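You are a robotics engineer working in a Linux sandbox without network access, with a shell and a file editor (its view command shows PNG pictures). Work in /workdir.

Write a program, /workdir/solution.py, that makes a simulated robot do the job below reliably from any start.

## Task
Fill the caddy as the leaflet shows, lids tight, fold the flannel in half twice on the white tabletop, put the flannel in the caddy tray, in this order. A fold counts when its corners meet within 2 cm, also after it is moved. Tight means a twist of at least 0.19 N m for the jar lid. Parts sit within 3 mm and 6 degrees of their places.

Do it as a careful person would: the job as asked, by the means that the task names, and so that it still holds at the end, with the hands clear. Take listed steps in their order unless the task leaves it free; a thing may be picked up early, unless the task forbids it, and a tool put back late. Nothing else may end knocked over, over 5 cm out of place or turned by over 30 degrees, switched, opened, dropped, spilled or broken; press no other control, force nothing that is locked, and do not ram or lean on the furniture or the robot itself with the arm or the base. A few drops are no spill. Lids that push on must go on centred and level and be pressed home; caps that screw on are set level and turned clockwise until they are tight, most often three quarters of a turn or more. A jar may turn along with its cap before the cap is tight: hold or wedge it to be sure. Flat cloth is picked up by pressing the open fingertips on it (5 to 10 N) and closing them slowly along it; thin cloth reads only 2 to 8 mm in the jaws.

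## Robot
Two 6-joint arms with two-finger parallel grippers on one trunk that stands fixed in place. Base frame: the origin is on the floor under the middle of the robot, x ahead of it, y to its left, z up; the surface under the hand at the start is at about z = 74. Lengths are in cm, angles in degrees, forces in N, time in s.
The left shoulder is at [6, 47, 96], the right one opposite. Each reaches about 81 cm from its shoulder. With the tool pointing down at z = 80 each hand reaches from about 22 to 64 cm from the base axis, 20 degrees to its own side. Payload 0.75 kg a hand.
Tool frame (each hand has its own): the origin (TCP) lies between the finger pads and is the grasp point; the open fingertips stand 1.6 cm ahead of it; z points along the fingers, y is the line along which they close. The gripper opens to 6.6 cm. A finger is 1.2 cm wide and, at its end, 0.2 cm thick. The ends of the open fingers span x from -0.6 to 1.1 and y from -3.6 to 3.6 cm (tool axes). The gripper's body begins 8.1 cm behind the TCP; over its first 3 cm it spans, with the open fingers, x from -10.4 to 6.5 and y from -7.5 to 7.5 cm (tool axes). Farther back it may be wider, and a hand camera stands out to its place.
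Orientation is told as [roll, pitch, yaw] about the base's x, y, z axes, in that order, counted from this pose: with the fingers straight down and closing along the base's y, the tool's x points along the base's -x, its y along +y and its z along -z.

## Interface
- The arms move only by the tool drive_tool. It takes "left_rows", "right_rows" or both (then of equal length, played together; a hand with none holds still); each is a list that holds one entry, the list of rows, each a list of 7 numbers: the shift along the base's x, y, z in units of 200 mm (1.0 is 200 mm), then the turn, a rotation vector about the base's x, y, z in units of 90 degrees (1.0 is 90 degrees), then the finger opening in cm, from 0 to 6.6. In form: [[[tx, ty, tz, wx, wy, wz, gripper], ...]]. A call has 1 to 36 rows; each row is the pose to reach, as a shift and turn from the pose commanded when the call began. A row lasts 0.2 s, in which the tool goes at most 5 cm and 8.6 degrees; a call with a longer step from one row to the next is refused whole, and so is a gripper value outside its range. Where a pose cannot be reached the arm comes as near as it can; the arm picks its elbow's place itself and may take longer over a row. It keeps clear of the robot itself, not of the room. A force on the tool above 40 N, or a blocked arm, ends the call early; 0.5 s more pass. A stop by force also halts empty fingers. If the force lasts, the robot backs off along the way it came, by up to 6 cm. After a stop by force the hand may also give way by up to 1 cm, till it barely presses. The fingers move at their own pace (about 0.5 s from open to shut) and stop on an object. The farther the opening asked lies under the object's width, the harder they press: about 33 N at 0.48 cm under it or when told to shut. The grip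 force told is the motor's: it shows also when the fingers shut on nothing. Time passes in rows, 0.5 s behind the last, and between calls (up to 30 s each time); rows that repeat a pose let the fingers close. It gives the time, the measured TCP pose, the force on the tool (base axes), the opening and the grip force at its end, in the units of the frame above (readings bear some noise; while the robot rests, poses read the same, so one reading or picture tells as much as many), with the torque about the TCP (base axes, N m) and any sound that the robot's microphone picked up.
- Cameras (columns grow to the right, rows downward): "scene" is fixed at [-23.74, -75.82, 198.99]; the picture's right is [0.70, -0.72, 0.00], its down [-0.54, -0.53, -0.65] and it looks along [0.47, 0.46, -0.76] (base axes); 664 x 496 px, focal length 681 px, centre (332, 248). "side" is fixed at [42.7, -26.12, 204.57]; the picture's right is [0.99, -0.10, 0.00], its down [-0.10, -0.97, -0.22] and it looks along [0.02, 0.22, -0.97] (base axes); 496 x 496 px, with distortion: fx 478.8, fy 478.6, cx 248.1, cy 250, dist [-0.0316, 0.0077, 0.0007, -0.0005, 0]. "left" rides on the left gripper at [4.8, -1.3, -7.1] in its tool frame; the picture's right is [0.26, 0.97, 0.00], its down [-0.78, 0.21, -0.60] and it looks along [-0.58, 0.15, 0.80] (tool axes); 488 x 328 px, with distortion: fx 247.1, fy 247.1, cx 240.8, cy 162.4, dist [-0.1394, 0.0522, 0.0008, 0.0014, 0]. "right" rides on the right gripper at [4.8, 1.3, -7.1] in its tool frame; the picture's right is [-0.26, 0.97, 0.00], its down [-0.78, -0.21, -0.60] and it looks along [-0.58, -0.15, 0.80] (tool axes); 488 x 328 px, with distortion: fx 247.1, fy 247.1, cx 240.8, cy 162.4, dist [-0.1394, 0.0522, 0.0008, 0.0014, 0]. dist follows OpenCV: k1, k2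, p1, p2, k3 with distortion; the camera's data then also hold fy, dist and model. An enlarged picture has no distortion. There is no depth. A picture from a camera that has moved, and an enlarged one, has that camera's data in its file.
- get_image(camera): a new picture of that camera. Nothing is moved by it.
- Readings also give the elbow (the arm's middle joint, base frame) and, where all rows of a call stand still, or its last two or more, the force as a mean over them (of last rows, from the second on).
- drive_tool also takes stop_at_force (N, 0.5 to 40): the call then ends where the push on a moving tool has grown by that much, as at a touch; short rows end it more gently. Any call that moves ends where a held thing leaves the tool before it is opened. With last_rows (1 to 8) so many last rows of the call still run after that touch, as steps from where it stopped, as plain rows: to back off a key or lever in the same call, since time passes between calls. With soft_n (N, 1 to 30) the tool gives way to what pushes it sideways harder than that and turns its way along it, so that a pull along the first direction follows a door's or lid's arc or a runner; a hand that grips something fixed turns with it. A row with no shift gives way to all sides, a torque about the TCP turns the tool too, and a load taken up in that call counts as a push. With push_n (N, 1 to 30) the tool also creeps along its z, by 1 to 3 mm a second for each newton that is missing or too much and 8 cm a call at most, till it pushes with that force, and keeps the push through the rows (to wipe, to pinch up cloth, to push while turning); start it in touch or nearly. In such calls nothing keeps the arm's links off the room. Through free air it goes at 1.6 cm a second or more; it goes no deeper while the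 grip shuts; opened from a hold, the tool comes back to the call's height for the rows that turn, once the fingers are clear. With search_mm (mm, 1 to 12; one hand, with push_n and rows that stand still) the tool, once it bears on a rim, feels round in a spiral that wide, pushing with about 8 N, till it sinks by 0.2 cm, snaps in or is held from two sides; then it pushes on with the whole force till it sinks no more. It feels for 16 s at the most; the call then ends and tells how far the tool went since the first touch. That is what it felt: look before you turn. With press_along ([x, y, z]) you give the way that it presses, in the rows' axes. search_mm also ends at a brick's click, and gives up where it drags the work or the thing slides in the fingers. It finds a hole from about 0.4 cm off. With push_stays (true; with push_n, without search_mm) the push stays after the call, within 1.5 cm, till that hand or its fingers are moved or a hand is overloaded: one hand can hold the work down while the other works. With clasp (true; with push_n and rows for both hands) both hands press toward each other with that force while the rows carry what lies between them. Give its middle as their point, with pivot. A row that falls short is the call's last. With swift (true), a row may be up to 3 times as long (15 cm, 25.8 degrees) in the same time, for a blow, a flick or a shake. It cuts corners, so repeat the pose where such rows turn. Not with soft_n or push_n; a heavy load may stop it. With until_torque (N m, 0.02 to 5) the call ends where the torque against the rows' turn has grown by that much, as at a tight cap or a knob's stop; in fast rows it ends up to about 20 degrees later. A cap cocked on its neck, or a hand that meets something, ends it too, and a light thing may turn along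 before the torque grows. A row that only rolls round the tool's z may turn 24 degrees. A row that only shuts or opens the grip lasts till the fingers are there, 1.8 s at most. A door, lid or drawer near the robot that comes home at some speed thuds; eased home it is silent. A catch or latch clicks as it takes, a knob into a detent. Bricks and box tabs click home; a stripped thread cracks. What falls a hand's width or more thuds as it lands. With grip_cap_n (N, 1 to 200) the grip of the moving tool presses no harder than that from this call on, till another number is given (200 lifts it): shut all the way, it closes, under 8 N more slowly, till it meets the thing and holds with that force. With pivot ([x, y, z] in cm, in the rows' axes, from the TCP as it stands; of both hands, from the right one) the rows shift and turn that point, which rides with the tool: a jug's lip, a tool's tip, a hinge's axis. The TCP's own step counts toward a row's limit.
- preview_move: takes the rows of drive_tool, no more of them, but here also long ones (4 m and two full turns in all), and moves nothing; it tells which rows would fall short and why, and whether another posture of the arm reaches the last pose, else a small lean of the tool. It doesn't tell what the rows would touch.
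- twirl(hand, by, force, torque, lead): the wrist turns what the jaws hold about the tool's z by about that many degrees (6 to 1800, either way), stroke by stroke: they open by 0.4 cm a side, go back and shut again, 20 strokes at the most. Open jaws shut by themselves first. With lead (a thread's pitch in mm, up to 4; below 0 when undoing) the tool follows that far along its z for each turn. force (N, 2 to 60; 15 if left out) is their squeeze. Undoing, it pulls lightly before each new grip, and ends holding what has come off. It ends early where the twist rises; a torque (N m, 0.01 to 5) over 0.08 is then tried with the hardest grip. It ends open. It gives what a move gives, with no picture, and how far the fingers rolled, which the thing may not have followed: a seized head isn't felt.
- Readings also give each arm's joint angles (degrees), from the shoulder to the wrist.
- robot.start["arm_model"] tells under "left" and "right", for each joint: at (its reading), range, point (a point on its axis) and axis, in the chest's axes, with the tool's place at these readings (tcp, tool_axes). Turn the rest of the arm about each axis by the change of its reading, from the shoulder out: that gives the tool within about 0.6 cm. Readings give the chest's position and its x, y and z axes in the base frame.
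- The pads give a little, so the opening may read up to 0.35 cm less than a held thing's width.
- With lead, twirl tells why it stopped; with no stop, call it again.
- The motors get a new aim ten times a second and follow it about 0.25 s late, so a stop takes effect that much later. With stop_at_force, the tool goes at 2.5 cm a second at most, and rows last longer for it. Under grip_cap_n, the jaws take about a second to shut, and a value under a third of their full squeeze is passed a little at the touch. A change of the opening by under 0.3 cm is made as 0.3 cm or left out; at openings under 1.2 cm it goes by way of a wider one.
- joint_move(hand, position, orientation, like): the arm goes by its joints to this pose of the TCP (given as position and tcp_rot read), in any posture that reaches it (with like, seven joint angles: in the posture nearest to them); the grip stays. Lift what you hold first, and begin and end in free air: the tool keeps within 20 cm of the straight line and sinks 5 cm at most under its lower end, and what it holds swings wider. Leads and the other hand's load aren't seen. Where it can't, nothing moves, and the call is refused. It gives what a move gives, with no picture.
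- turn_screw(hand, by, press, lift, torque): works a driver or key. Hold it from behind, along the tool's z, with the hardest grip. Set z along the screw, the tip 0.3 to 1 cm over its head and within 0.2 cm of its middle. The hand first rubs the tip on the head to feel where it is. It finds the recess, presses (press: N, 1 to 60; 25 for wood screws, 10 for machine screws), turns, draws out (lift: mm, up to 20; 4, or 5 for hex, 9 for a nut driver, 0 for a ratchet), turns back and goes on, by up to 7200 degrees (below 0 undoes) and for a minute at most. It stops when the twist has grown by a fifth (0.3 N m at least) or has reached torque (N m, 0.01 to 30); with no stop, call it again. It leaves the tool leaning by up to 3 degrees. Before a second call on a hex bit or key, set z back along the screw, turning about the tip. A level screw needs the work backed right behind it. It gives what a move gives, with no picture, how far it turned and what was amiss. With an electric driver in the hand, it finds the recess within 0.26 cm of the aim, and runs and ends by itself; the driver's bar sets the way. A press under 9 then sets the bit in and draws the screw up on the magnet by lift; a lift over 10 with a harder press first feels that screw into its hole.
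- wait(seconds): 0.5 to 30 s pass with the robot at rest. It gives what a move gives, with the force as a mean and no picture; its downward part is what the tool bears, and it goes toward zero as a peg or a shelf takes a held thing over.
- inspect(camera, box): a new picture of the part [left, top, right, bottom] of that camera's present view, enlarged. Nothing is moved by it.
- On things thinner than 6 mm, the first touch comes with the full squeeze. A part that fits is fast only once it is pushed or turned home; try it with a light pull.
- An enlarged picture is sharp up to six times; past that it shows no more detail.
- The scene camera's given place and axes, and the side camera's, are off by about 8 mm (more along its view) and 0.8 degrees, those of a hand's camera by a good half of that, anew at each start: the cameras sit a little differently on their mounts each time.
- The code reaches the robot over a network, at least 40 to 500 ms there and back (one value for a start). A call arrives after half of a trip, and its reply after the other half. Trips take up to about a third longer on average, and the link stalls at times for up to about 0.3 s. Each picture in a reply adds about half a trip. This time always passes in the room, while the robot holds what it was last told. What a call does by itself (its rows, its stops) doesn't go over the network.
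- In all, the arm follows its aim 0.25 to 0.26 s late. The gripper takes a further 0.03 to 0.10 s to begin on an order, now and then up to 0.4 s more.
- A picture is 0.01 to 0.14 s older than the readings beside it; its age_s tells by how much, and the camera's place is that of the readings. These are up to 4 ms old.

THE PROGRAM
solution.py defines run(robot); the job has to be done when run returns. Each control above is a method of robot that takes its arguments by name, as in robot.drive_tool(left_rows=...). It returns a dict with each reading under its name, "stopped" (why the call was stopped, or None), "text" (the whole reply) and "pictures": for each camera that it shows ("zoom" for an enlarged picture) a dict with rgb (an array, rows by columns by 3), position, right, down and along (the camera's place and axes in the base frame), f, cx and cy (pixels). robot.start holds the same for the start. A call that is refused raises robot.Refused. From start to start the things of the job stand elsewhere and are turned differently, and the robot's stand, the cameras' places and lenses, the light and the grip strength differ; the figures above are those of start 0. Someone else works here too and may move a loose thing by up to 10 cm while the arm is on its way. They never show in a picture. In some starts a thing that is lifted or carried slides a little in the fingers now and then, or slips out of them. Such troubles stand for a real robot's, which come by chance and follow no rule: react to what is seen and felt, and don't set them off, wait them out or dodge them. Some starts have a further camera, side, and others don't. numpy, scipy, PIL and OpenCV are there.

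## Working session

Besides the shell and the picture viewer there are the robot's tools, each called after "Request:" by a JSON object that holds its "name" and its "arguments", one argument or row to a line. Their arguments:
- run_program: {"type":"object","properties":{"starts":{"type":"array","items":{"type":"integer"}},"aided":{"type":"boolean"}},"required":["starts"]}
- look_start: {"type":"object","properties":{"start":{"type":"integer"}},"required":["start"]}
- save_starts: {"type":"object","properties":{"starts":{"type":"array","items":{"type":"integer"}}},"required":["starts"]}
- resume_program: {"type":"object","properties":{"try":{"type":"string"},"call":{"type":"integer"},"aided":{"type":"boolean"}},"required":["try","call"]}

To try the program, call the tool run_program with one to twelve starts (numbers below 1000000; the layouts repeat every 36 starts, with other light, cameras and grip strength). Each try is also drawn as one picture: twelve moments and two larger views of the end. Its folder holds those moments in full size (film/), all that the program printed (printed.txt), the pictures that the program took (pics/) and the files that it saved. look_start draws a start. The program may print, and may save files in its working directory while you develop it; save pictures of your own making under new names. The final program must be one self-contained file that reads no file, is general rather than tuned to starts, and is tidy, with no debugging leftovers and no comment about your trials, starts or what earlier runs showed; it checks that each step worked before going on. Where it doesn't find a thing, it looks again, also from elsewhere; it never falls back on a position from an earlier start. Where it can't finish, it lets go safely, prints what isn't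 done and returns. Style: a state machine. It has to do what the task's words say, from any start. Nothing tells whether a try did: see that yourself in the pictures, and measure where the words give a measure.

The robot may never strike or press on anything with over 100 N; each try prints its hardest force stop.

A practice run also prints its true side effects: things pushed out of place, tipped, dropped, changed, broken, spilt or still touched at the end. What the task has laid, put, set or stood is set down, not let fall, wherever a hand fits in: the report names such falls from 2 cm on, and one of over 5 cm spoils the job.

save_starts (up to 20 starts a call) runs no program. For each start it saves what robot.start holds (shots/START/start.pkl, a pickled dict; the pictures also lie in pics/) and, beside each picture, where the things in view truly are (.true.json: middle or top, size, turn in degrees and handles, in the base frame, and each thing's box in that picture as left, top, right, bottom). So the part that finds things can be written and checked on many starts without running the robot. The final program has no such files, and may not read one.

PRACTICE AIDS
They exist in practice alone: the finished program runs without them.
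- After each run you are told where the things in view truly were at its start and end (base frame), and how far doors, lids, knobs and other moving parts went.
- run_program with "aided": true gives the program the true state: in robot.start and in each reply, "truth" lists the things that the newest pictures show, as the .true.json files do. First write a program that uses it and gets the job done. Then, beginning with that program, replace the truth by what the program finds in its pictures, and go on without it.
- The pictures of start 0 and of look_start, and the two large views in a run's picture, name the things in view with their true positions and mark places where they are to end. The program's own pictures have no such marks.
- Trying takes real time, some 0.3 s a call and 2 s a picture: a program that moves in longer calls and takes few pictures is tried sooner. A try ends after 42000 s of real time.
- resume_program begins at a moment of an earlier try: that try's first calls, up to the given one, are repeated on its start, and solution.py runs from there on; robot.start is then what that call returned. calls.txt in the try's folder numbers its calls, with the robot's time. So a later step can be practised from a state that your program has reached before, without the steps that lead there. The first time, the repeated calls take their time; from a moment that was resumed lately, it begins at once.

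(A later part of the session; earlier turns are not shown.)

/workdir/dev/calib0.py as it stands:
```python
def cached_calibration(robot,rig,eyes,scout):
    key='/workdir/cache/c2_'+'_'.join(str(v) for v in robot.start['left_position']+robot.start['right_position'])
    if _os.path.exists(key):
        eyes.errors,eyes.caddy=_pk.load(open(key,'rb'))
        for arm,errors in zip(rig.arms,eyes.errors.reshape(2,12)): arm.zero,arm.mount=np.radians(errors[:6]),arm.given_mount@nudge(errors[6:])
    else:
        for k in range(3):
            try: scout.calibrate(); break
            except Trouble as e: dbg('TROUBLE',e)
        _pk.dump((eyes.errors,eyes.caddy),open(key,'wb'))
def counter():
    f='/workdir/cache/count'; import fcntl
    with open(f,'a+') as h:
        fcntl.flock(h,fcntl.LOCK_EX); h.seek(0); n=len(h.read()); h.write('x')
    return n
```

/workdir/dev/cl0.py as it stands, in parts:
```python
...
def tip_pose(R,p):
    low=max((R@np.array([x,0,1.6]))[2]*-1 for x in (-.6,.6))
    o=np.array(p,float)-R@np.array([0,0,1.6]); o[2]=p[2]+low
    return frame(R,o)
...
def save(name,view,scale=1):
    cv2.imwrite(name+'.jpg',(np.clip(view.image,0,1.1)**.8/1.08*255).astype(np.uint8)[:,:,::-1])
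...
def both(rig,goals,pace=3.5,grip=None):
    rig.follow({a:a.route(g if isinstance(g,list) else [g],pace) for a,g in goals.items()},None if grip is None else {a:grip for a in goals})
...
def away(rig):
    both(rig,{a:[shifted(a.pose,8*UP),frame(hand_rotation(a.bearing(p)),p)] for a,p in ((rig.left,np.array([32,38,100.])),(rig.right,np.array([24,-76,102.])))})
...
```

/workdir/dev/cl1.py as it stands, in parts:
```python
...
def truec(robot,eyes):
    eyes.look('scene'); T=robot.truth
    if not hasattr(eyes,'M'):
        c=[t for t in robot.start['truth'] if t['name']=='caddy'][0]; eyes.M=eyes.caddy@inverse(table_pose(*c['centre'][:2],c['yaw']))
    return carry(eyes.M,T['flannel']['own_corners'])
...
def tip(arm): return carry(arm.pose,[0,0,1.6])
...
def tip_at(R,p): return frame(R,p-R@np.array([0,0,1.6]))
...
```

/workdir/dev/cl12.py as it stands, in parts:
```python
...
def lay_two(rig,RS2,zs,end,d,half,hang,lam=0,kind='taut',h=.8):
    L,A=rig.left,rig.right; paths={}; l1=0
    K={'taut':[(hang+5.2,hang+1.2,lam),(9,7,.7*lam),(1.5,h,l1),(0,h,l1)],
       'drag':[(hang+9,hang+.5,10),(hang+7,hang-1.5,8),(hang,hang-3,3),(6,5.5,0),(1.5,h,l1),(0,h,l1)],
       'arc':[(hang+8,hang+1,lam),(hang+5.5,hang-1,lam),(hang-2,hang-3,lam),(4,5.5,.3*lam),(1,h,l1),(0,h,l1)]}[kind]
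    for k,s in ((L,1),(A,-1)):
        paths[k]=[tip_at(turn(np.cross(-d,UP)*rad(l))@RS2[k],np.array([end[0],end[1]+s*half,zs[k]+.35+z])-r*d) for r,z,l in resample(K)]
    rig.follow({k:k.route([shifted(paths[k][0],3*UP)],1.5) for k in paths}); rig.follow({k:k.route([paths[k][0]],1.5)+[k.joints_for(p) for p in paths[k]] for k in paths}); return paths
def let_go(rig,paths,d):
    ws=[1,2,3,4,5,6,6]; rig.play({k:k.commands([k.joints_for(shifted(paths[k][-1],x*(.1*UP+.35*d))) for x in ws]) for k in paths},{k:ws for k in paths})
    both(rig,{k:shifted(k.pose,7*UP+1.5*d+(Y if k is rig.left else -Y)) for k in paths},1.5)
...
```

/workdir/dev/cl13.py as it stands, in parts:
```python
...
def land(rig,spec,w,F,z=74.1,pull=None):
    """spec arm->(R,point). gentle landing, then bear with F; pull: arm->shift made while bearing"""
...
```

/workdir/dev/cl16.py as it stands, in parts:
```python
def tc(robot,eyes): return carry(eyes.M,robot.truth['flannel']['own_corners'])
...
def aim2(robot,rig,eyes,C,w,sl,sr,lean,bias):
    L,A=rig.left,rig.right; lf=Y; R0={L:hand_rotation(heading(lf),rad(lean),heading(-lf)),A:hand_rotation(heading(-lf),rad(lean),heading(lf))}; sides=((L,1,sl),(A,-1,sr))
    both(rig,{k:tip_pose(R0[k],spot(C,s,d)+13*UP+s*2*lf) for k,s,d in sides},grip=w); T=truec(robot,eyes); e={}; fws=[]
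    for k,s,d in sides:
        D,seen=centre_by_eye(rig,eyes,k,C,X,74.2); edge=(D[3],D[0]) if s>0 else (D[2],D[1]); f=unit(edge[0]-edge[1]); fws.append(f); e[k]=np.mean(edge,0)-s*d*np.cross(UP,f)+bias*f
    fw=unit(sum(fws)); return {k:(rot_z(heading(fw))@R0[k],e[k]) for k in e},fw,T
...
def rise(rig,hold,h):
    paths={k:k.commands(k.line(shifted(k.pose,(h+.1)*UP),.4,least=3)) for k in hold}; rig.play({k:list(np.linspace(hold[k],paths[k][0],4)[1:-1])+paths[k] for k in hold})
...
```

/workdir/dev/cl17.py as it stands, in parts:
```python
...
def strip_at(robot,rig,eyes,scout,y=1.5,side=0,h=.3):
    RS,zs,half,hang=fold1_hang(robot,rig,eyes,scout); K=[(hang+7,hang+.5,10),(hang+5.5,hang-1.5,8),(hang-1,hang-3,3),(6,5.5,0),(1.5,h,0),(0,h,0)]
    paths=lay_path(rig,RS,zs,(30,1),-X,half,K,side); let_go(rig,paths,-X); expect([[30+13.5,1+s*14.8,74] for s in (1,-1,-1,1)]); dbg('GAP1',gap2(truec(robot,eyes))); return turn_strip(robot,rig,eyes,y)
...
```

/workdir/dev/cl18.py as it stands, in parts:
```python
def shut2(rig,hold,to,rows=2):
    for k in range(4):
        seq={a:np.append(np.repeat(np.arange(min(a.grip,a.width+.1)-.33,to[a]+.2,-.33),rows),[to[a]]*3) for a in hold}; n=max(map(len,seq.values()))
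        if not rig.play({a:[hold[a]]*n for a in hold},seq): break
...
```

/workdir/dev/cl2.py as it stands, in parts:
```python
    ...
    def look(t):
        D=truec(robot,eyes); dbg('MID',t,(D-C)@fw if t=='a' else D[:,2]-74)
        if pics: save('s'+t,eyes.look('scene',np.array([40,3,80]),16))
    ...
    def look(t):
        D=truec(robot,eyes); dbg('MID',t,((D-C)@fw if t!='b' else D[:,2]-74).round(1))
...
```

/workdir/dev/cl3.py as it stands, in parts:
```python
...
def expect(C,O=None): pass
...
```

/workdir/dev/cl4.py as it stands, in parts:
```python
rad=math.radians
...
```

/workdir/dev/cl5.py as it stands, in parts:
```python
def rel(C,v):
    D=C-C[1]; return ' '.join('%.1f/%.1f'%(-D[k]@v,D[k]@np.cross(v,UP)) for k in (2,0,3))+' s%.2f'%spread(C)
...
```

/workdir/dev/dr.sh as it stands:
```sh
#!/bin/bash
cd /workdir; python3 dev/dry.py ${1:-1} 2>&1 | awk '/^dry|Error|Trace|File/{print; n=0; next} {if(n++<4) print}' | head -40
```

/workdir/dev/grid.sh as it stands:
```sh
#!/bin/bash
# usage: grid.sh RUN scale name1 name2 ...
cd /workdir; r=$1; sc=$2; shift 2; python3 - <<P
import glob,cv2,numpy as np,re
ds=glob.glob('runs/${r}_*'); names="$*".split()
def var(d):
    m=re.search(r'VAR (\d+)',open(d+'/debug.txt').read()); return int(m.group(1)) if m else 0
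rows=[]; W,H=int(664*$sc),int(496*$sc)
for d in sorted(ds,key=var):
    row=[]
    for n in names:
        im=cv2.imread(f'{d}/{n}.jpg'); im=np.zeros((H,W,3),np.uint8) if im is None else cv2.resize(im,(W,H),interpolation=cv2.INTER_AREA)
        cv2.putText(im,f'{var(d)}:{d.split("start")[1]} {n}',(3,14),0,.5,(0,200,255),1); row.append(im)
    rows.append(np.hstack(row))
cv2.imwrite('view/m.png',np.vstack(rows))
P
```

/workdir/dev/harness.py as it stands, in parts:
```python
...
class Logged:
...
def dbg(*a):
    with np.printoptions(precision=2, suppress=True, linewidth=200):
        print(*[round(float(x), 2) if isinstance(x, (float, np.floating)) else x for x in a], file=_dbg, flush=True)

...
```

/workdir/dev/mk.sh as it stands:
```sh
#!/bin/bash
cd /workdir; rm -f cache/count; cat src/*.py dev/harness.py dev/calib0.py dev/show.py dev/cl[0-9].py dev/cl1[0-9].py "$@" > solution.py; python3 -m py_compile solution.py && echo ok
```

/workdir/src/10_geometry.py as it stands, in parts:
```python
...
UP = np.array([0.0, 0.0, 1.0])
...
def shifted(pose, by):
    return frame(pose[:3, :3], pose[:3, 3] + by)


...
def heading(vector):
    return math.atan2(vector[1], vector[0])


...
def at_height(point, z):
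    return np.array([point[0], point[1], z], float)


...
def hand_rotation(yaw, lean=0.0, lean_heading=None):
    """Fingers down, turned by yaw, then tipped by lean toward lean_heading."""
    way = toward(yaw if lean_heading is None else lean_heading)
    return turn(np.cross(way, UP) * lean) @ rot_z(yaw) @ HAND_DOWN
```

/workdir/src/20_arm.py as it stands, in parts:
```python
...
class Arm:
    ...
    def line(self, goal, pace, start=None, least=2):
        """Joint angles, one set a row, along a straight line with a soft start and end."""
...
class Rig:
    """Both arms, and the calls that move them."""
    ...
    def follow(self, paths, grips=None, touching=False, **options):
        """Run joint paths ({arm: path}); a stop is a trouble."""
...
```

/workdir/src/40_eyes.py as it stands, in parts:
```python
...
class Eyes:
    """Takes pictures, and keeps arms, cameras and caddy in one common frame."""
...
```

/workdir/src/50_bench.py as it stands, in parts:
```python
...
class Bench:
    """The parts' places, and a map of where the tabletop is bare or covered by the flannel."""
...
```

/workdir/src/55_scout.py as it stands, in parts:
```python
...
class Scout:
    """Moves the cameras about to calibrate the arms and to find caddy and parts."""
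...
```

```bash
cd /workdir; for d in runs/074_*; do echo $d; grep -E 'GAP1|FOLD2|^  h|STOP|CRASH|Trouble:' $d/debug.txt | cut -c1-170; done
```

```text
runs/074_start105
GAP1 h (0.3, 0.3) l (-22, 25) 0.70/0.20 0.40/0.10
FOLD2 F3.5 off 0.14 z 0.04>0.02 f 6 z -0.18>-0.19 f 7 l0.34 r0.31 tip 0.2 0.2 u[ 3.2  1.4 -2.7 -2.7] 
  hang z[3.  2.6 2.8] y[-1.5 -3.1 -3.8] END -5.6/-4.7 -2.2/-3.3 -2.2/-3.9 s7.31
runs/074_start141
GAP1 h (0.3, 0.3) l (-22, 25) 0.50/-0.00 0.10/0.10
FOLD2 F3.5 off 0.04 z -0.04>-0.04 f 10 z -0.13>-0.13 f 6 l0.35 r0.42 tip 0.0 -0.3 u[ 2.8  2.1 -3.3 -3.4] 
  hang z[2.1 2.2 2.3] y[-2.4 -2.4 -2.7] END -2.5/-2.7 -1.4/-2.4 -1.3/-2.7 s3.69
runs/074_start177
GAP1 h (0.3, 0.3) l (-22, 25) 0.50/0.10 0.10/0.10
FOLD2 F3.5 off 0.13 z -0.03>-0.04 f 6 z -0.17>-0.21 f 7 Sl0.42 r0.40 tip 0.2 -0.1 u[ 4.3  4.4 -2.7 -2.8] 
  hang z[ 0.4 -0.1  0.1] y[-0.7 -0.3 -0.7] END -0.8/-0.5 0.2/-0.4 0.3/-0.7 s1.19
runs/074_start213
GAP1 h (0.3, 0.3) l (-22, 25) 2.00/-0.31 -0.00/-0.30
FOLD2 F3.5 off -0.31 z 0.14>0.14 f 6 z -0.18>-0.18 f 9 SSSl0.31 r0.31 tip 0.1 -0.3 u[ 2.5  2.5 -1.7 -3.3] 
  hang z[ 0.1 -2.5  0.1] y[-0.5  3.9 -0. ] END -0.3/-0.4 3.2/3.0 0.8/-0.2 s4.88
runs/074_start249
GAP1 h (0.3, 0.3) l (-22, 25) 1.90/-0.21 -0.00/-0.20
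FOLD2 F3.5 off -0.21 z -0.29>-0.32 f 10 z -0.10>-0.11 f 8 l0.36 r0.36 tip -0.3 -0.5 u[ 2.9  2.9 -2.5 -3. ] 
  hang z[ 0.2 -0.3  0.9] y[-0.2  0.8 -0.6] END -0.3/-0.3 0.5/0.6 0.2/-0.6 s1.24
runs/074_start33
GAP1 h (0.3, 0.3) l (-22, 25) 1.80/-0.21 0.10/-0.20
FOLD2 F3.5 off -0.22 z -0.06>-0.08 f 8 z -0.14>-0.14 f 7 Sl0.35 r0.41 tip -0.0 -0.2 u[ 2.7  2.6 -1.4 -2.8] 
  hang z[ 0.  -2.6 -0.1] y[-0.4  4.2  0.4] END -0.2/-0.3 2.8/4.0 1.2/0.3 s5.24
```

```bash
cd /workdir
cat >> dev/cl18.py <<'E'
def tent_bite(robot,rig,eyes,C,lift,tilt,reach,zt,slope,ll=25,lr=38,w=6.6,F=7,sl=3.0):
    L,A=rig.left,rig.right; spec,fw,T=aim2(robot,rig,eyes,C,w,sl,2.8,22,0); lf=np.cross(UP,fw); log=['lift %s tilt %d reach %.1f zt %.1f off %.2f'%(lift,tilt,reach,zt,(T[2]+T[3]-T[0]-T[1])@fw/2)]
    def rot(k,l,f=fw): s=np.cross(UP,f)*(1 if k is L else -1); return hand_rotation(heading(s),rad(l),heading(-s))
    def note(i):
        save('s%d'%i,eyes.look('right')); D=tc(robot,eyes)-T
        log.append('\n  w%.2f/%.2f tip %.1f %.1f u%s y%s'%(L.width,A.width,*[(tip(k)-T.mean(0))@fw for k in spec],(D@fw)[[2,1,0,3]].round(1),(D@lf)[[2,1,0,3]].round(1)))
    both(rig,{A:tip_pose(rot(A,lr),spec[A][1]+6*UP-5*lf)}); hold,a=land(rig,{L:(rot(L,ll),spec[L][1])},w,F,73.9); shut2(rig,hold,{L:0}); p=at_height(tip(L),74); E=p-11.5*lf+((spec[A][1]-p)@fw)*fw
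    rise(rig,hold,.5); both(rig,{L:tip_at(rot(L,ll-tilt),p-lift[0]*lf+lift[1]*UP)},.8); goal=tip_at(rot(A,lr),E+reach*lf+zt*UP); note(0); save('g0',eyes.look('scene',E+6*lf+3*UP,11))
    both(rig,{A:shifted(goal,-4*goal[:3,2])},1.5); rig.follow({A:A.line(goal,.7)}); rig.follow({A:A.line(goal,1,least=3)}); shut2(rig,{A:A.q+A.lag},{A:0},1); note(1)
    d=tip(A)-tip(L); s=rad(slope); along=-d@lf*math.cos(s)-d[2]*math.sin(s); up=-d@lf*math.sin(s)+d[2]*math.cos(s); mid=at_height((tip(A)+tip(L))/2,74); hang=12
    ls={L:min(ll-tilt+slope,36),A:lr-slope}; both(rig,{k:tip_at(rot(k,ls[k]),mid+s*along/2*lf+(hang+3.5+z)*UP) for k,s,z in ((L,1,0),(A,-1,up))},1.2)
    D=truec(robot,eyes); log.append('\n  hang z%s y%s along %.1f up %.1f'%((D-D[1])[[2,0,3],2].round(1),(D-D[1])[[2,0,3],1].round(1),along,up)); save('g1',eyes.look('scene',(tip(L)+tip(A))/2-5*UP,11))
    paths=lay_two(rig,{k:rot(k,ls[k],X) for k in ls},{L:73.9,A:73.9+max(up,0)*.5},(31,1.5),-X,along/2+.05,hang,lam=20,kind='arc',h=.5); let_go(rig,paths,-X); away(rig)
    c=np.array([43,-6,74]); expect([c]*4,[c,c-14.8*X,c+14.8*(Y-X),c+14.8*Y]); G=truec(robot,eyes); save('t4',eyes.look('scene',c+7*(Y-X),12)); dbg('FOLD2',*log,'END',rel(G,-X)); return G
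E
cat > dev/exp58.py <<'E'
def main(robot):
    robot=Logged(robot); n=counter(); rig=Rig(robot); eyes=Eyes(rig); bench=Bench(eyes); scout=Scout(rig,eyes,bench); cached_calibration(robot,rig,eyes,scout); dbg('VAR',n)
    C=strip_at(robot,rig,eyes,scout,4.5); tent_bite(robot,rig,eyes,C,*(((1.5,5.75),25,3.6,.9,42),((.6,3.5),15,3.2,.7,32),((0,7.5),0,3.6,1.8,36))[n%3])
E
dev/mk.sh dev/exp58.py; dev/dr.sh 3 2>&1 | grep -v done; rm -f cache/count
```

```text
ok
HANDS 0.0 (array([39.5,  7.9, 81.4]), array([39.7,  0.7, 77.3]))
HANDS 0.1 (array([39.5,  7.9, 81.4]), array([39.5,  0.5, 77.3]))
REACH right [39.3  0.8 90.7] [ 55.  56.  29.   0.  95. 140.]
REACH right [39.1  0.6 91.2] [ 55.  57.  25.  -1.  98. 142.]
HANDS 0.4 (array([31.1,  6. , 76.7]), array([31.1, -2. , 78.5]))
HANDS 0.4 (array([31.1,  6. , 76.7]), array([31.1, -2. , 78.5]))
HANDS 0.4 (array([28.9,  6. , 77.2]), array([29. , -2.1, 79. ]))
```

```bash
cd /workdir; sed -i 's/scout,4.5); tent_bite(robot,rig,eyes,C,\*((.*$/scout,1.5); tent_bite(robot,rig,eyes,C,*(((1.3,5.5),22,3.3,.9,36),((.6,3.5),12,3.0,.7,28),((0,7.5),0,3.3,1.8,30))[n%3],ll=28)/' dev/exp58.py; dev/mk.sh dev/exp58.py; dev/dr.sh 3 2>&1 | grep -v done; rm -f cache/count
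```

```text
ok
REACH right [50.1 -2.7 92.5] [ 49.  53.  33. -14.  79. 140.]
REACH right [50.6 -2.7 92.5] [ 49.  54.  32. -14.  79. 140.]
HANDS 0.1 (array([31.1,  6.2, 76.6]), array([31.1, -2. , 77.8]))
HANDS 0.1 (array([31.1,  6.2, 76.6]), array([31.1, -2. , 77.8]))
```

```bash
cd /workdir; sed -i 's/A:lr-slope}/A:max(lr-slope,11)}/; s/(31,1.5),-X,along/(30,1.0),-X,along/; s/c=np.array(\[43,-6,74\])/c=np.array([42,-6.5,74])/' dev/cl18.py; dev/mk.sh dev/exp58.py; dev/dr.sh 3 2>&1 | grep -v done; rm -f cache/count
```

```text
ok
```

Request:
{"name": "run_program", "arguments": {
  "starts": [33,105,141,177,213,249],
  "aided": true
}}

```text
start 33: the program ran to its end; ended at 148 s after 69 calls; force stops 0; side effects: none; picture: runs/075_start33/film.png
truly, at the start (base frame, cm): caddy middle [46.9, -31.0, 75.5], turned 70.0 degrees; soaking jar middle [32.6, 28.0, 76.8], turned -9.0 degrees; ring sieve middle [32.9, 40.0, 76.3], turned 20.0 degrees; silver wash bottle middle [48.6, 54.4, 78.5], turned 135.0 degrees; eye loupe middle [44.2, 34.2, 76.2], turned -122.0 degrees; ring brush middle [26.3, 32.2, 78.5], turned -59.0 degrees; jar lid middle [54.0, 41.6, 74.7], turned 42.0 degrees; bottle cap middle [50.0, 23.3, 75.0], turned -127.0 degrees; flannel middle [47.0, 6.3, 74.2], its own corners [[30.8, 19.1, 74.1], [33.7, -9.3, 74.3], [63.2, -6.6, 74.1], [60.5, 21.9, 74.1]], 97% lying open; white tabletop top [56.2, 7.5, 74.0], turned -90.0 degrees; caddy tray top [42.6, -29.5, 74.8], turned 70.0 degrees
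truly, at the end (base frame, cm): caddy middle [46.9, -31.0, 75.5], turned 70.0 degrees; soaking jar middle [32.6, 28.0, 76.8], turned -9.0 degrees; ring sieve middle [32.9, 40.0, 76.3], turned 20.0 degrees; silver wash bottle middle [48.6, 54.4, 78.5], turned 135.0 degrees; eye loupe middle [44.2, 34.2, 76.2], turned -122.0 degrees; ring brush middle [26.3, 32.2, 78.5], turned -59.0 degrees; jar lid middle [54.0, 41.6, 74.7], turned 42.0 degrees; bottle cap middle [50.0, 23.3, 75.0], turned -127.0 degrees; flannel middle [31.6, 0.0, 74.4], its own corners [[36.6, -8.8, 74.3], [36.2, -8.6, 74.2], [35.0, -8.9, 74.1], [36.8, -8.9, 74.4]], 27% lying open; white tabletop top [56.2, 7.5, 74.0], turned -90.0 degrees; caddy tray top [42.6, -29.5, 74.8], turned 70.0 degrees

start 105: the program ran to its end; ended at 154 s after 67 calls; force stops 0; side effects: none; picture: runs/075_start105/film.png
truly, at the start (base frame, cm): caddy middle [46.9, -31.1, 75.5], turned 70.0 degrees; soaking jar middle [32.6, 27.9, 76.8], turned -9.0 degrees; ring sieve middle [32.9, 40.0, 76.3], turned 20.0 degrees; silver wash bottle middle [48.6, 54.3, 78.5], turned 135.0 degrees; eye loupe middle [44.2, 34.2, 76.2], turned -122.0 degrees; ring brush middle [26.3, 32.2, 78.5], turned -59.0 degrees; jar lid middle [54.0, 41.6, 74.7], turned 42.0 degrees; bottle cap middle [50.0, 23.3, 75.0], turned -127.0 degrees; flannel middle [47.0, 6.3, 74.2], its own corners [[30.8, 19.1, 74.1], [33.6, -9.3, 74.3], [63.2, -6.6, 74.1], [60.5, 21.9, 74.1]], 97% lying open; white tabletop top [56.2, 7.5, 74.0], turned -90.0 degrees; caddy tray top [42.6, -29.5, 74.8], turned 70.0 degrees
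truly, at the end (base frame, cm): caddy middle [46.9, -31.1, 75.5], turned 70.0 degrees; soaking jar middle [32.6, 27.9, 76.8], turned -9.0 degrees; ring sieve middle [32.9, 40.0, 76.3], turned 20.0 degrees; silver wash bottle middle [48.6, 54.3, 78.5], turned 135.0 degrees; eye loupe middle [44.2, 34.2, 76.2], turned -122.0 degrees; ring brush middle [26.3, 32.2, 78.5], turned -59.0 degrees; jar lid middle [54.0, 41.6, 74.7], turned 42.0 degrees; bottle cap middle [50.0, 23.3, 75.0], turned -127.0 degrees; flannel middle [33.8, -0.6, 74.4], its own corners [[40.3, -8.3, 74.4], [40.3, -8.1, 74.2], [39.4, -8.5, 74.1], [40.1, -8.6, 74.5]], 26% lying open; white tabletop top [56.2, 7.5, 74.0], turned -90.0 degrees; caddy tray top [42.6, -29.5, 74.8], turned 70.0 degrees

start 141: the program ran to its end; ended at 158 s after 67 calls; force stops 0; side effects: none; picture: runs/075_start141/film.png
truly, at the start (base frame, cm): caddy middle [46.9, -31.1, 75.5], turned 70.0 degrees; soaking jar middle [32.6, 27.9, 76.8], turned -9.0 degrees; ring sieve middle [32.9, 40.0, 76.3], turned 20.0 degrees; silver wash bottle middle [48.6, 54.3, 78.5], turned 135.0 degrees; eye loupe middle [44.2, 34.2, 76.2], turned -122.0 degrees; ring brush middle [26.3, 32.2, 78.5], turned -59.0 degrees; jar lid middle [54.0, 41.6, 74.7], turned 42.0 degrees; bottle cap middle [50.0, 23.3, 75.0], turned -127.0 degrees; flannel middle [47.0, 6.3, 74.2], its own corners [[30.8, 19.1, 74.1], [33.6, -9.3, 74.3], [63.2, -6.6, 74.1], [60.5, 21.9, 74.1]], 97% lying open; white tabletop top [56.2, 7.5, 74.0], turned -90.0 degrees; caddy tray top [42.6, -29.5, 74.8], turned 70.0 degrees
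truly, at the end (base frame, cm): caddy middle [46.9, -31.1, 75.5], turned 70.0 degrees; soaking jar middle [32.6, 27.9, 76.8], turned -9.0 degrees; ring sieve middle [32.9, 40.0, 76.3], turned 20.0 degrees; silver wash bottle middle [48.6, 54.3, 78.5], turned 135.0 degrees; eye loupe middle [44.2, 34.2, 76.2], turned -122.0 degrees; ring brush middle [26.3, 32.2, 78.5], turned -59.0 degrees; jar lid middle [54.0, 41.6, 74.7], turned 42.0 degrees; bottle cap middle [50.0, 23.3, 75.0], turned -127.0 degrees; flannel middle [34.8, 1.6, 74.8], its own corners [[44.0, 1.0, 74.1], [39.0, 3.9, 74.1], [39.9, -7.1, 74.1], [40.6, -7.5, 74.1]], 29% lying open; white tabletop top [56.2, 7.5, 74.0], turned -90.0 degrees; caddy tray top [42.6, -29.5, 74.8], turned 70.0 degrees

start 177: the program ran to its end; ended at 150 s after 68 calls; force stops 0; side effects: none; picture: runs/075_start177/film.png
truly, at the start (base frame, cm): caddy middle [46.9, -31.1, 75.5], turned 70.0 degrees; soaking jar middle [32.6, 27.9, 76.8], turned -9.0 degrees; ring sieve middle [32.9, 40.0, 76.3], turned 20.0 degrees; silver wash bottle middle [48.6, 54.3, 78.5], turned 135.0 degrees; eye loupe middle [44.2, 34.2, 76.2], turned -122.0 degrees; ring brush middle [26.3, 32.2, 78.5], turned -59.0 degrees; jar lid middle [54.0, 41.6, 74.7], turned 42.0 degrees; bottle cap middle [50.0, 23.3, 75.0], turned -127.0 degrees; flannel middle [47.0, 6.3, 74.2], its own corners [[30.8, 19.1, 74.1], [33.6, -9.3, 74.3], [63.2, -6.6, 74.1], [60.5, 21.9, 74.1]], 97% lying open; white tabletop top [56.2, 7.5, 74.0], turned -90.0 degrees; caddy tray top [42.6, -29.5, 74.8], turned 70.0 degrees
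truly, at the end (base frame, cm): caddy middle [46.9, -31.1, 75.5], turned 70.0 degrees; soaking jar middle [32.6, 27.9, 76.8], turned -9.0 degrees; ring sieve middle [32.9, 40.0, 76.3], turned 20.0 degrees; silver wash bottle middle [48.6, 54.3, 78.5], turned 135.0 degrees; eye loupe middle [44.2, 34.2, 76.2], turned -122.0 degrees; ring brush middle [26.3, 32.2, 78.5], turned -59.0 degrees; jar lid middle [54.0, 41.6, 74.7], turned 42.0 degrees; bottle cap middle [50.0, 23.3, 75.0], turned -127.0 degrees; flannel middle [34.4, -0.2, 74.4], its own corners [[41.5, -7.4, 74.4], [41.4, -7.2, 74.2], [40.7, -7.6, 74.1], [41.4, -7.6, 74.5]], 25% lying open; white tabletop top [56.2, 7.5, 74.0], turned -90.0 degrees; caddy tray top [42.6, -29.5, 74.8], turned 70.0 degrees

start 213: the program ran to its end; ended at 161 s after 71 calls; force stops 0; side effects: none; picture: runs/075_start213/film.png
truly, at the start (base frame, cm): caddy middle [46.9, -31.0, 75.5], turned 70.0 degrees; soaking jar middle [32.6, 28.0, 76.8], turned -9.0 degrees; ring sieve middle [32.9, 40.0, 76.3], turned 20.0 degrees; silver wash bottle middle [48.6, 54.4, 78.5], turned 135.0 degrees; eye loupe middle [44.2, 34.2, 76.2], turned -122.0 degrees; ring brush middle [26.3, 32.2, 78.5], turned -59.0 degrees; jar lid middle [54.0, 41.6, 74.7], turned 42.0 degrees; bottle cap middle [50.0, 23.3, 75.0], turned -127.0 degrees; flannel middle [47.0, 6.3, 74.2], its own corners [[30.8, 19.1, 74.1], [33.7, -9.3, 74.3], [63.2, -6.6, 74.1], [60.5, 21.9, 74.1]], 97% lying open; white tabletop top [56.2, 7.5, 74.0], turned -90.0 degrees; caddy tray top [42.6, -29.5, 74.8], turned 70.0 degrees
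truly, at the end (base frame, cm): caddy middle [46.9, -31.0, 75.5], turned 70.0 degrees; soaking jar middle [32.6, 28.0, 76.8], turned -9.0 degrees; ring sieve middle [32.9, 40.0, 76.3], turned 20.0 degrees; silver wash bottle middle [48.6, 54.4, 78.5], turned 135.0 degrees; eye loupe middle [44.2, 34.2, 76.2], turned -122.0 degrees; ring brush middle [26.3, 32.2, 78.5], turned -59.0 degrees; jar lid middle [54.0, 41.6, 74.7], turned 42.0 degrees; bottle cap middle [50.0, 23.3, 75.0], turned -127.0 degrees; flannel middle [34.4, 0.2, 74.4], its own corners [[41.1, -7.5, 74.4], [40.9, -7.0, 74.2], [40.0, -7.7, 74.1], [41.1, -7.6, 74.5]], 26% lying open; white tabletop top [56.2, 7.5, 74.0], turned -90.0 degrees; caddy tray top [42.6, -29.5, 74.8], turned 70.0 degrees

start 249: the program ran to its end; ended at 161 s after 70 calls; force stops 0; side effects: none; picture: runs/075_start249/film.png
truly, at the start (base frame, cm): caddy middle [46.9, -31.0, 75.5], turned 70.0 degrees; soaking jar middle [32.6, 28.0, 76.8], turned -9.0 degrees; ring sieve middle [32.9, 40.0, 76.3], turned 20.0 degrees; silver wash bottle middle [48.6, 54.4, 78.5], turned 135.0 degrees; eye loupe middle [44.2, 34.2, 76.2], turned -122.0 degrees; ring brush middle [26.3, 32.2, 78.5], turned -59.0 degrees; jar lid middle [54.0, 41.6, 74.7], turned 42.0 degrees; bottle cap middle [50.0, 23.3, 75.0], turned -127.0 degrees; flannel middle [47.0, 6.3, 74.2], its own corners [[30.8, 19.1, 74.1], [33.7, -9.3, 74.3], [63.2, -6.6, 74.1], [60.5, 21.9, 74.1]], 97% lying open; white tabletop top [56.2, 7.5, 74.0], turned -90.0 degrees; caddy tray top [42.6, -29.5, 74.8], turned 70.0 degrees
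truly, at the end (base frame, cm): caddy middle [46.9, -31.0, 75.5], turned 70.0 degrees; soaking jar middle [32.6, 28.0, 76.8], turned -9.0 degrees; ring sieve middle [32.9, 40.0, 76.3], turned 20.0 degrees; silver wash bottle middle [48.6, 54.4, 78.5], turned 135.0 degrees; eye loupe middle [44.2, 34.2, 76.2], turned -122.0 degrees; ring brush middle [26.3, 32.2, 78.5], turned -59.0 degrees; jar lid middle [54.0, 41.6, 74.7], turned 42.0 degrees; bottle cap middle [50.0, 23.3, 75.0], turned -127.0 degrees; flannel middle [31.9, 0.5, 74.5], its own corners [[38.0, -7.5, 74.4], [37.0, -7.8, 74.2], [35.8, -8.4, 74.1], [37.7, -7.4, 74.6]], 27% lying open; white tabletop top [56.2, 7.5, 74.0], turned -90.0 degrees; caddy tray top [42.6, -29.5, 74.8], turned 70.0 degrees
```

```bash
cd /workdir; for d in runs/075_*; do echo $d; grep -E 'FOLD2|^  [hw]|STOP|CRASH|Trouble:' $d/debug.txt | cut -c1-170; done; dev/grid.sh 075 0.42 g0 s0 s1 g1 t4 2>/dev/null
```

```text
runs/075_start105
FOLD2 lift (1.3, 5.5) tilt 22 reach 3.3 zt 0.9 off 0.28 
  w0.36/6.61 tip 0.1 -0.1 u[ 1.4  1.5 -1.5 -1.5] y[4.1 4.2 3.4 3.6] 
  w0.36/0.39 tip 0.1 0.2 u[ 4.3  4.7 -3.6 -3.5] y[2.5 2.4 2.7 3. ] 
  hang z[0.5 0.1 0.4] y[-0.5 -0.   0.1] along 7.8 up 0.6 END -0.9/-0.4 -0.0/-0.2 -0.2/-0.5 s0.99
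runs/075_start141
FOLD2 lift (0.6, 3.5) tilt 12 reach 3.0 zt 0.7 off 0.19 
  w0.44/6.60 tip 0.1 -0.2 u[ 1.   1.  -1.  -0.9] y[3.  3.  2.6 2.8] 
  w0.44/0.88 tip 0.2 0.1 u[ 2.7  1.2 -3.5 -3.9] y[1.5 2.9 0.5 0.7] 
  hang z[5.8 1.9 7.7] y[-8.3 -3.1 -9.1] along 7.7 up 1.7 END 0.9/-11.0 5.0/-2.9 1.6/-11.4 s11.51
runs/075_start177
FOLD2 lift (1.3, 5.5) tilt 22 reach 3.3 zt 0.9 off 0.23 
  w0.42/6.59 tip -0.0 -0.2 u[ 1.1  1.4 -1.2 -1.2] y[4.5 4.4 3.9 4.2] 
  w0.42/0.34 tip 0.0 0.1 u[ 3.5  3.6 -2.8 -2.7] y[3.3 3.3 3.2 3.6] 
  hang z[0.7 0.2 0.6] y[-1.  -0.2 -0. ] along 8.0 up 0.6 END -0.7/-0.4 0.1/-0.2 -0.0/-0.4 s0.88
runs/075_start213
FOLD2 lift (0.6, 3.5) tilt 12 reach 3.0 zt 0.7 off 0.42 
  w0.34/6.58 tip 0.6 0.0 u[ 1.9  2.1 -0.7 -0.7] y[3.6 3.7 2.9 3.2] 
  w0.34/0.38 tip 0.7 0.2 u[ 3.7  3.9 -2.9 -3.1] y[2.9 2.7 1.7 1.9] 
  hang z[0.7 0.3 0.6] y[-0.6 -0.4 -0.3] along 8.2 up 0.3 END -0.9/-0.7 0.2/-0.5 0.2/-0.6 s1.17
runs/075_start249
FOLD2 lift (0, 7.5) tilt 0 reach 3.3 zt 1.8 off 0.27 
  w0.39/6.60 tip 0.5 -0.4 u[ 4.7  4.8 -4.  -4. ] y[4.4 4.2 3.4 3.8] 
  w0.39/0.39 tip 0.6 -0.4 u[ 7.6  7.7 -7.7 -7.6] y[2.8 2.6 2.1 2.5] 
  hang z[ 0.6 -0.8 -0.3] y[-0.3  0.7  0.9] along 10.2 up -2.3 END -1.2/-0.6 1.0/0.3 0.7/0.4 s2.40
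runs/075_start33
FOLD2 lift (0, 7.5) tilt 0 reach 3.3 zt 1.8 off 0.28 
  w0.35/6.59 tip 0.1 -0.2 u[ 4.1  4.2 -3.9 -3.8] y[3.2 3.2 2.8 3. ] 
  w0.35/0.36 tip 0.3 -0.2 u[ 7.5  7.5 -7.5 -7.7] y[1.8 1.7 1.2 1.3] 
  hang z[0.9 0.  0.4] y[-0.6 -0.4 -0.4] along 9.9 up -1.3 END -1.2/-0.3 0.4/-0.2 0.6/-0.3 s1.82
```

View /workdir/view/m.png

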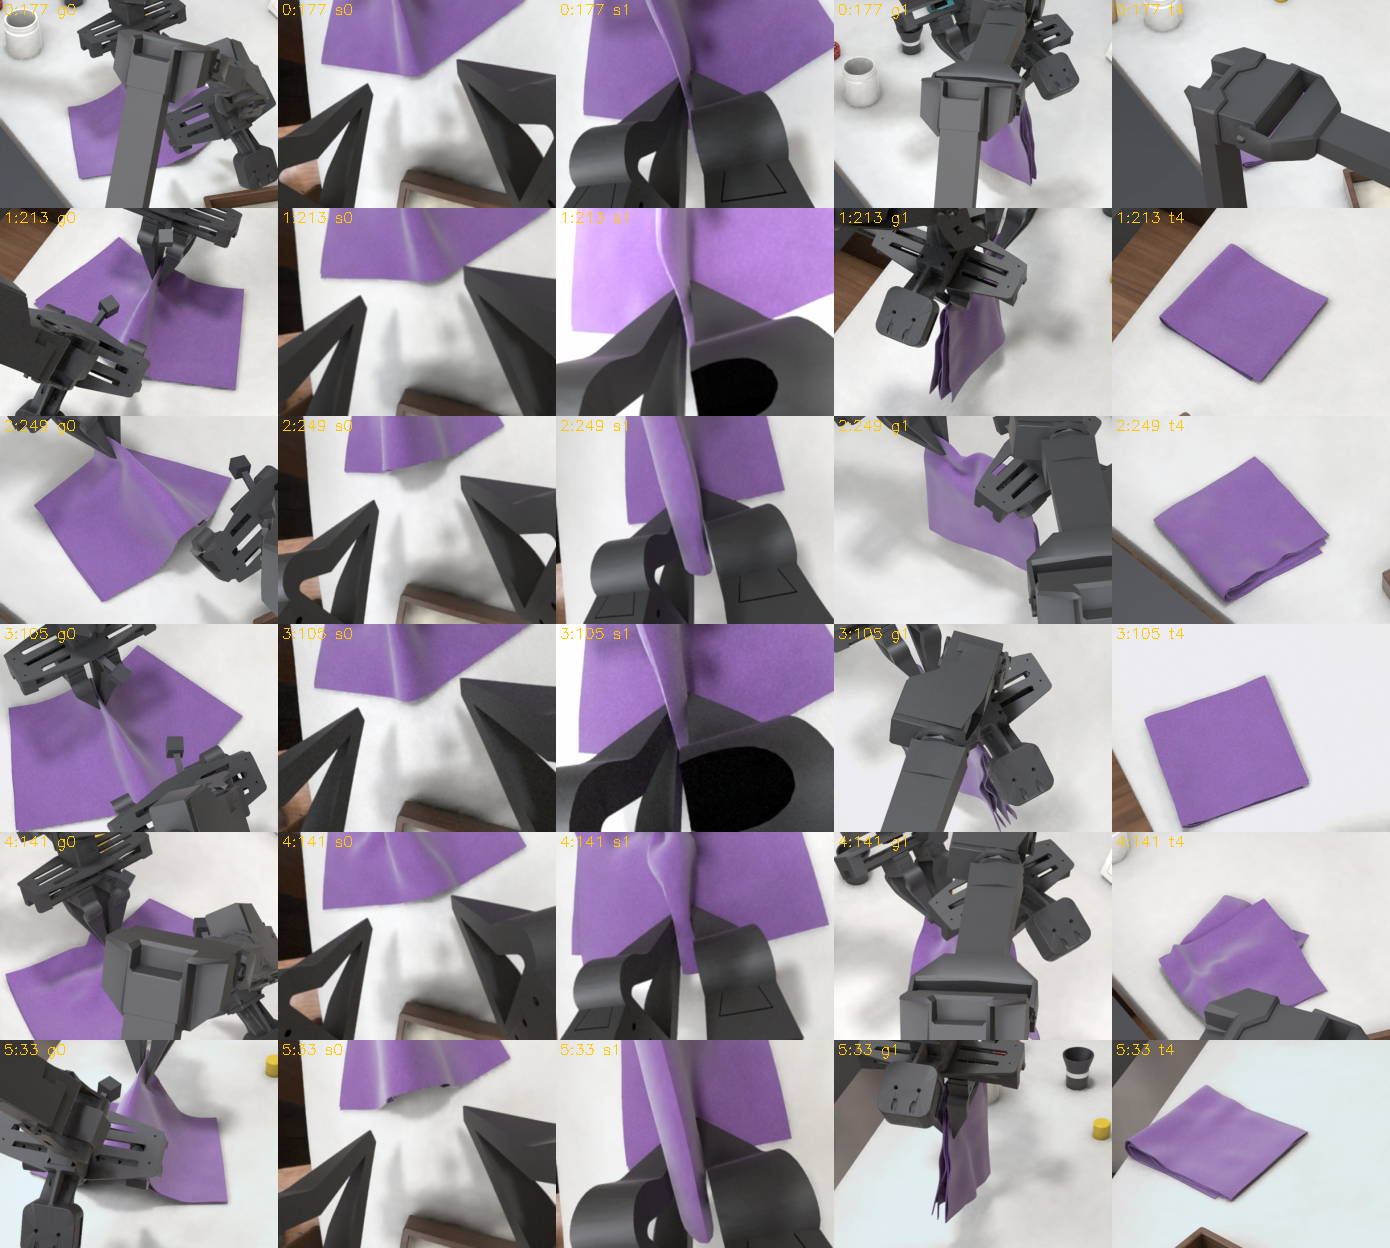

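```bash
cd /workdir; sed -n '/^def bulge_pinch/,$p' dev/cl6.py | cut -c1-330; sed -n '/^def bite(/,/^def lay(/p' dev/cl4.py | cut -c1-300; sed -n '/^def lay2(/,/^def fold_two/p' dev/cl5.py | cut -c1-300; grep -h -A12 'def hand_gap' src/50_bench.py
```

```text
def bulge_pinch(rig,A,R,e,v,w=3.2,under=.8):
    up=R[:,1]*np.sign(-R[:,1]@v)
    def P(x,d,z=0): return tip_pose(R,at_height(e+d*v,74.05+z)+up*(x/2+.1))
    rig.move(A,P(w,1.3,9),P(w,1.3,1.2),grip=w); press_on(rig,{A:A.line(P(w,1.3,-.2),.5,least=4)},3); z0=low_tip(A,v)-74.05+.12; rig.move(A,P(w,1.3,z0+.5),pace=.6); rig.settle(A,P(w,1.0,z0),1.6,.04,3)
    rig.play({A:A.commands([A.joints_for(P(w,d,z0)) for d in np.linspace(1.0,.2,3)])})
    cs=A.commands([A.joints_for(P(w*(1-u),.2-(under+.2)*u,z0+.25*u)) for u in np.linspace(0,1,10)[1:]])
    if rig.play({A:cs+cs[-1:]*2},{A:np.linspace(w,0,10)[1:]}): rig.play({A:cs[-1:]*5},{A:0})
    return ['L%.2f'%A.width]
def carry_deep(robot,rig,eyes,v,end,side=2.5,H=7.5,back=3.5,lam=10,hl=20,**kw):
    L,A=rig.left,rig.right; C=truec(robot,eyes); O=carry(eyes.M,robot.truth['flannel']['corners']); lf=np.cross(v,UP); m=at_height(O.mean(0),74); m=m+lf*((O@lf).max()-7.4-m@lf); e=m+v*(np.sort(O@v)[-2:].mean()-m@v)
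    R0=hand_rotation(heading(-lf),rad(16)); R=turn(np.cross(-v,UP)*rad(9))@R0
    log=bulge_pinch(rig,L,R,e+(7.4-side)*lf,v,**kw)
    if L.width<.1: rig.move(L,shifted(L.pose,3*UP),pace=1.5); log+=hem(robot,eyes,rig,L,R0,e+(7.4-side)*lf,v,3.4,2.6,5,.1,9,False,.46)[2:]
    log.append('grip '+rel(truec(robot,eyes),v)); a=tip(L)
    rig.play({L:L.commands([L.joints_for(tip_at(R0,a+H*math.sin(u*math.pi/2)*UP-back*(1-math.cos(u*math.pi/2))*v)) for u in np.linspace(0,1,10)[1:]])}); save('c0',eyes.look('scene',m+3*UP,12)); log.append('up '+rel(truec(robot,eyes),v))
    g=at_height(tip(L)+(e-tip(L))@lf*lf-.3*lf,75.0); RR=hand_rotation(heading(-lf),rad(33),heading(lf)); b=-RR[:,2]
    rig.move(A,tip_pose(RR,g+16*b-4*lf),tip_pose(RR,g+9*b+.7*v),grip=6.6); rig.move(A,tip_pose(RR,g+.7*v),pace=1.2); save('c1',eyes.look('right'))
    cs=A.commands([A.joints_for(tip_pose(RR,g+x*v)) for x in np.linspace(.7,0,12)])
    if rig.play({A:cs+cs[-1:]*2},{A:np.linspace(6.6,0,12)}): rig.set_grip(A,0,5)
    log+=['R%.2f'%A.width,'bit '+rel(truec(robot,eyes),v)]
    rig.set_grip(L,3.5,3); rig.move(L,shifted(L.pose,5*UP+3*lf),pace=2); rig.move(L,frame(hand_rotation(0),(32,38,100)))
    R=hand_rotation(heading(-lf),rad(hl),heading(lf)); rig.play({A:A.commands(A.line(tip_pose(R,g+13*UP-3*lf-3*v),1.5))})
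    D=truec(robot,eyes); log.append((D-tip(A))[[2,1,0,3],2].round(1)); Lh=float(np.clip(tip(A)[2]-D[:,2].mean(),6,11)); save('c2',eyes.look('scene',tip(A)-1*UP,11))
    T=robot.truth['caddy']; cad=eyes.M@table_pose(*T['centre'][:2],T['yaw']); tray=carry(cad,[0,4.6,.95])
    v=min((cad[:3,0],-cad[:3,0],cad[:3,1],-cad[:3,1]),key=lambda t:abs(wrap(heading(t)-rad(235))))
    lay2(robot,eyes,rig,A,tray+v*(Lh-7.9)+.2*UP,v,Lh,lam=lam,log=[],drag=1.5,fw=1,side=hl); rig.move(A,shifted(A.pose,4*UP),frame(hand_rotation(.5),(32,-2,96)))
    G=truec(robot,eyes); save('c4',eyes.look('scene',tray,13)); dbg('CARRY',*log,'END',rel(G,v))
def bite(rig,eyes,g,lf,leanr=33,wr=5.5,name=None):
    L,Rr=rig.left,rig.right; RR=hand_rotation(heading(-lf),rad(leanr),heading(lf)); back=-RR[:,2]
    rig.move(Rr,tip_pose(RR,g+14*back-4*lf),tip_pose(RR,g+6*back),grip=wr)
    rig.move(Rr,tip_pose(RR,g+.4*UP),pace=1.2); rig.settle(Rr,tip_pose(RR,g),1.6,.1,2)
    if name: save(name,eyes.look('right'))
    if rig.set_grip(Rr,0,10): rig.set_grip(Rr,0,4)
    rig.set_grip(Rr,0,2); log=['R%.2f'%Rr.width]
    rig.set_grip(L,3.5,3); rig.move(L,shifted(L.pose,5*UP+3*lf),pace=2); rig.move(L,frame(hand_rotation(0),(32,38,100)))
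    R=hand_rotation(heading(-lf)); rig.play({Rr:Rr.commands(Rr.line(tip_pose(R,g+13*UP-3*lf),1.5))})
    return log
def lay(rig,A,end,v,Lh,lam=33,h=.9,drag=3,slope=38,out=6,ss=(-1,)):
def lay2(robot,eyes,rig,A,end,v,Lh,lam=8,h=.8,drag=2,slope=41,fw=1.5,log=None,side=0):
    R=min((hand_rotation(heading(s*v)-math.pi/2,rad(lam),heading(-v)) for s in (1,-1)),key=lambda R:abs(A.joints_for(tip_at(R,end))[5]-A.q[5]))
    R=R@rot_y(rad(side))
    run=(Lh+1-h)/math.tan(rad(slope)); P=[end+h*UP-drag*v-(1-u)*(run*v-(Lh+1-h)*UP) for u in np.linspace(0,1,14)]+[end+h*UP-drag*v*u for u in (.75,.5,.25,0)]
    z=max(tip(A)[2],P[0][2]+2.5); rig.move(A,tip_at(R,at_height(P[0],z)),pace=2.5); rig.move(A,tip_at(R,P[0]),pace=1.5); rig.play({A:A.commands([A.joints_for(tip_at(R,p)) for p in P])})
    log.append('laid '+rel(truec(robot,eyes),v))
    ws=[1,2,3,4,5,6,6]; rig.play({A:A.commands([A.joints_for(tip_at(R,P[-1]+v*w*.4+w*.08*UP)) for w in ws])},{A:ws}); log.append('open '+rel(truec(robot,eyes),v))
    rig.move(A,shifted(A.pose,7*UP+fw*v),pace=2)
def fold_two(robot,rig,eyes,C,p=1.0,w=4.5,F=3,**kw):
def hand_gap(points, width):
    """How far the hand, open that wide, stays from points given in its own frame."""
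    x, y, z = points[:, 0], np.abs(points[:, 1]), points[:, 2]
    low, high, thick = (np.interp(-z, -FINGER[:, 0], FINGER[:, k]) for k in (1, 2, 3))
    boxes = ((low, high, width / 2 + thick, FINGER[0, 0]), *HAND_BOXES)
    return min(np.max([a - x, x - b, y - half, z - front], axis=0).min(initial=9.0) for a, b, half, front in boxes)


class Bench:
    """The parts' places, and a map of where the tabletop is bare or covered by the flannel."""

    STEP = 0.4
```

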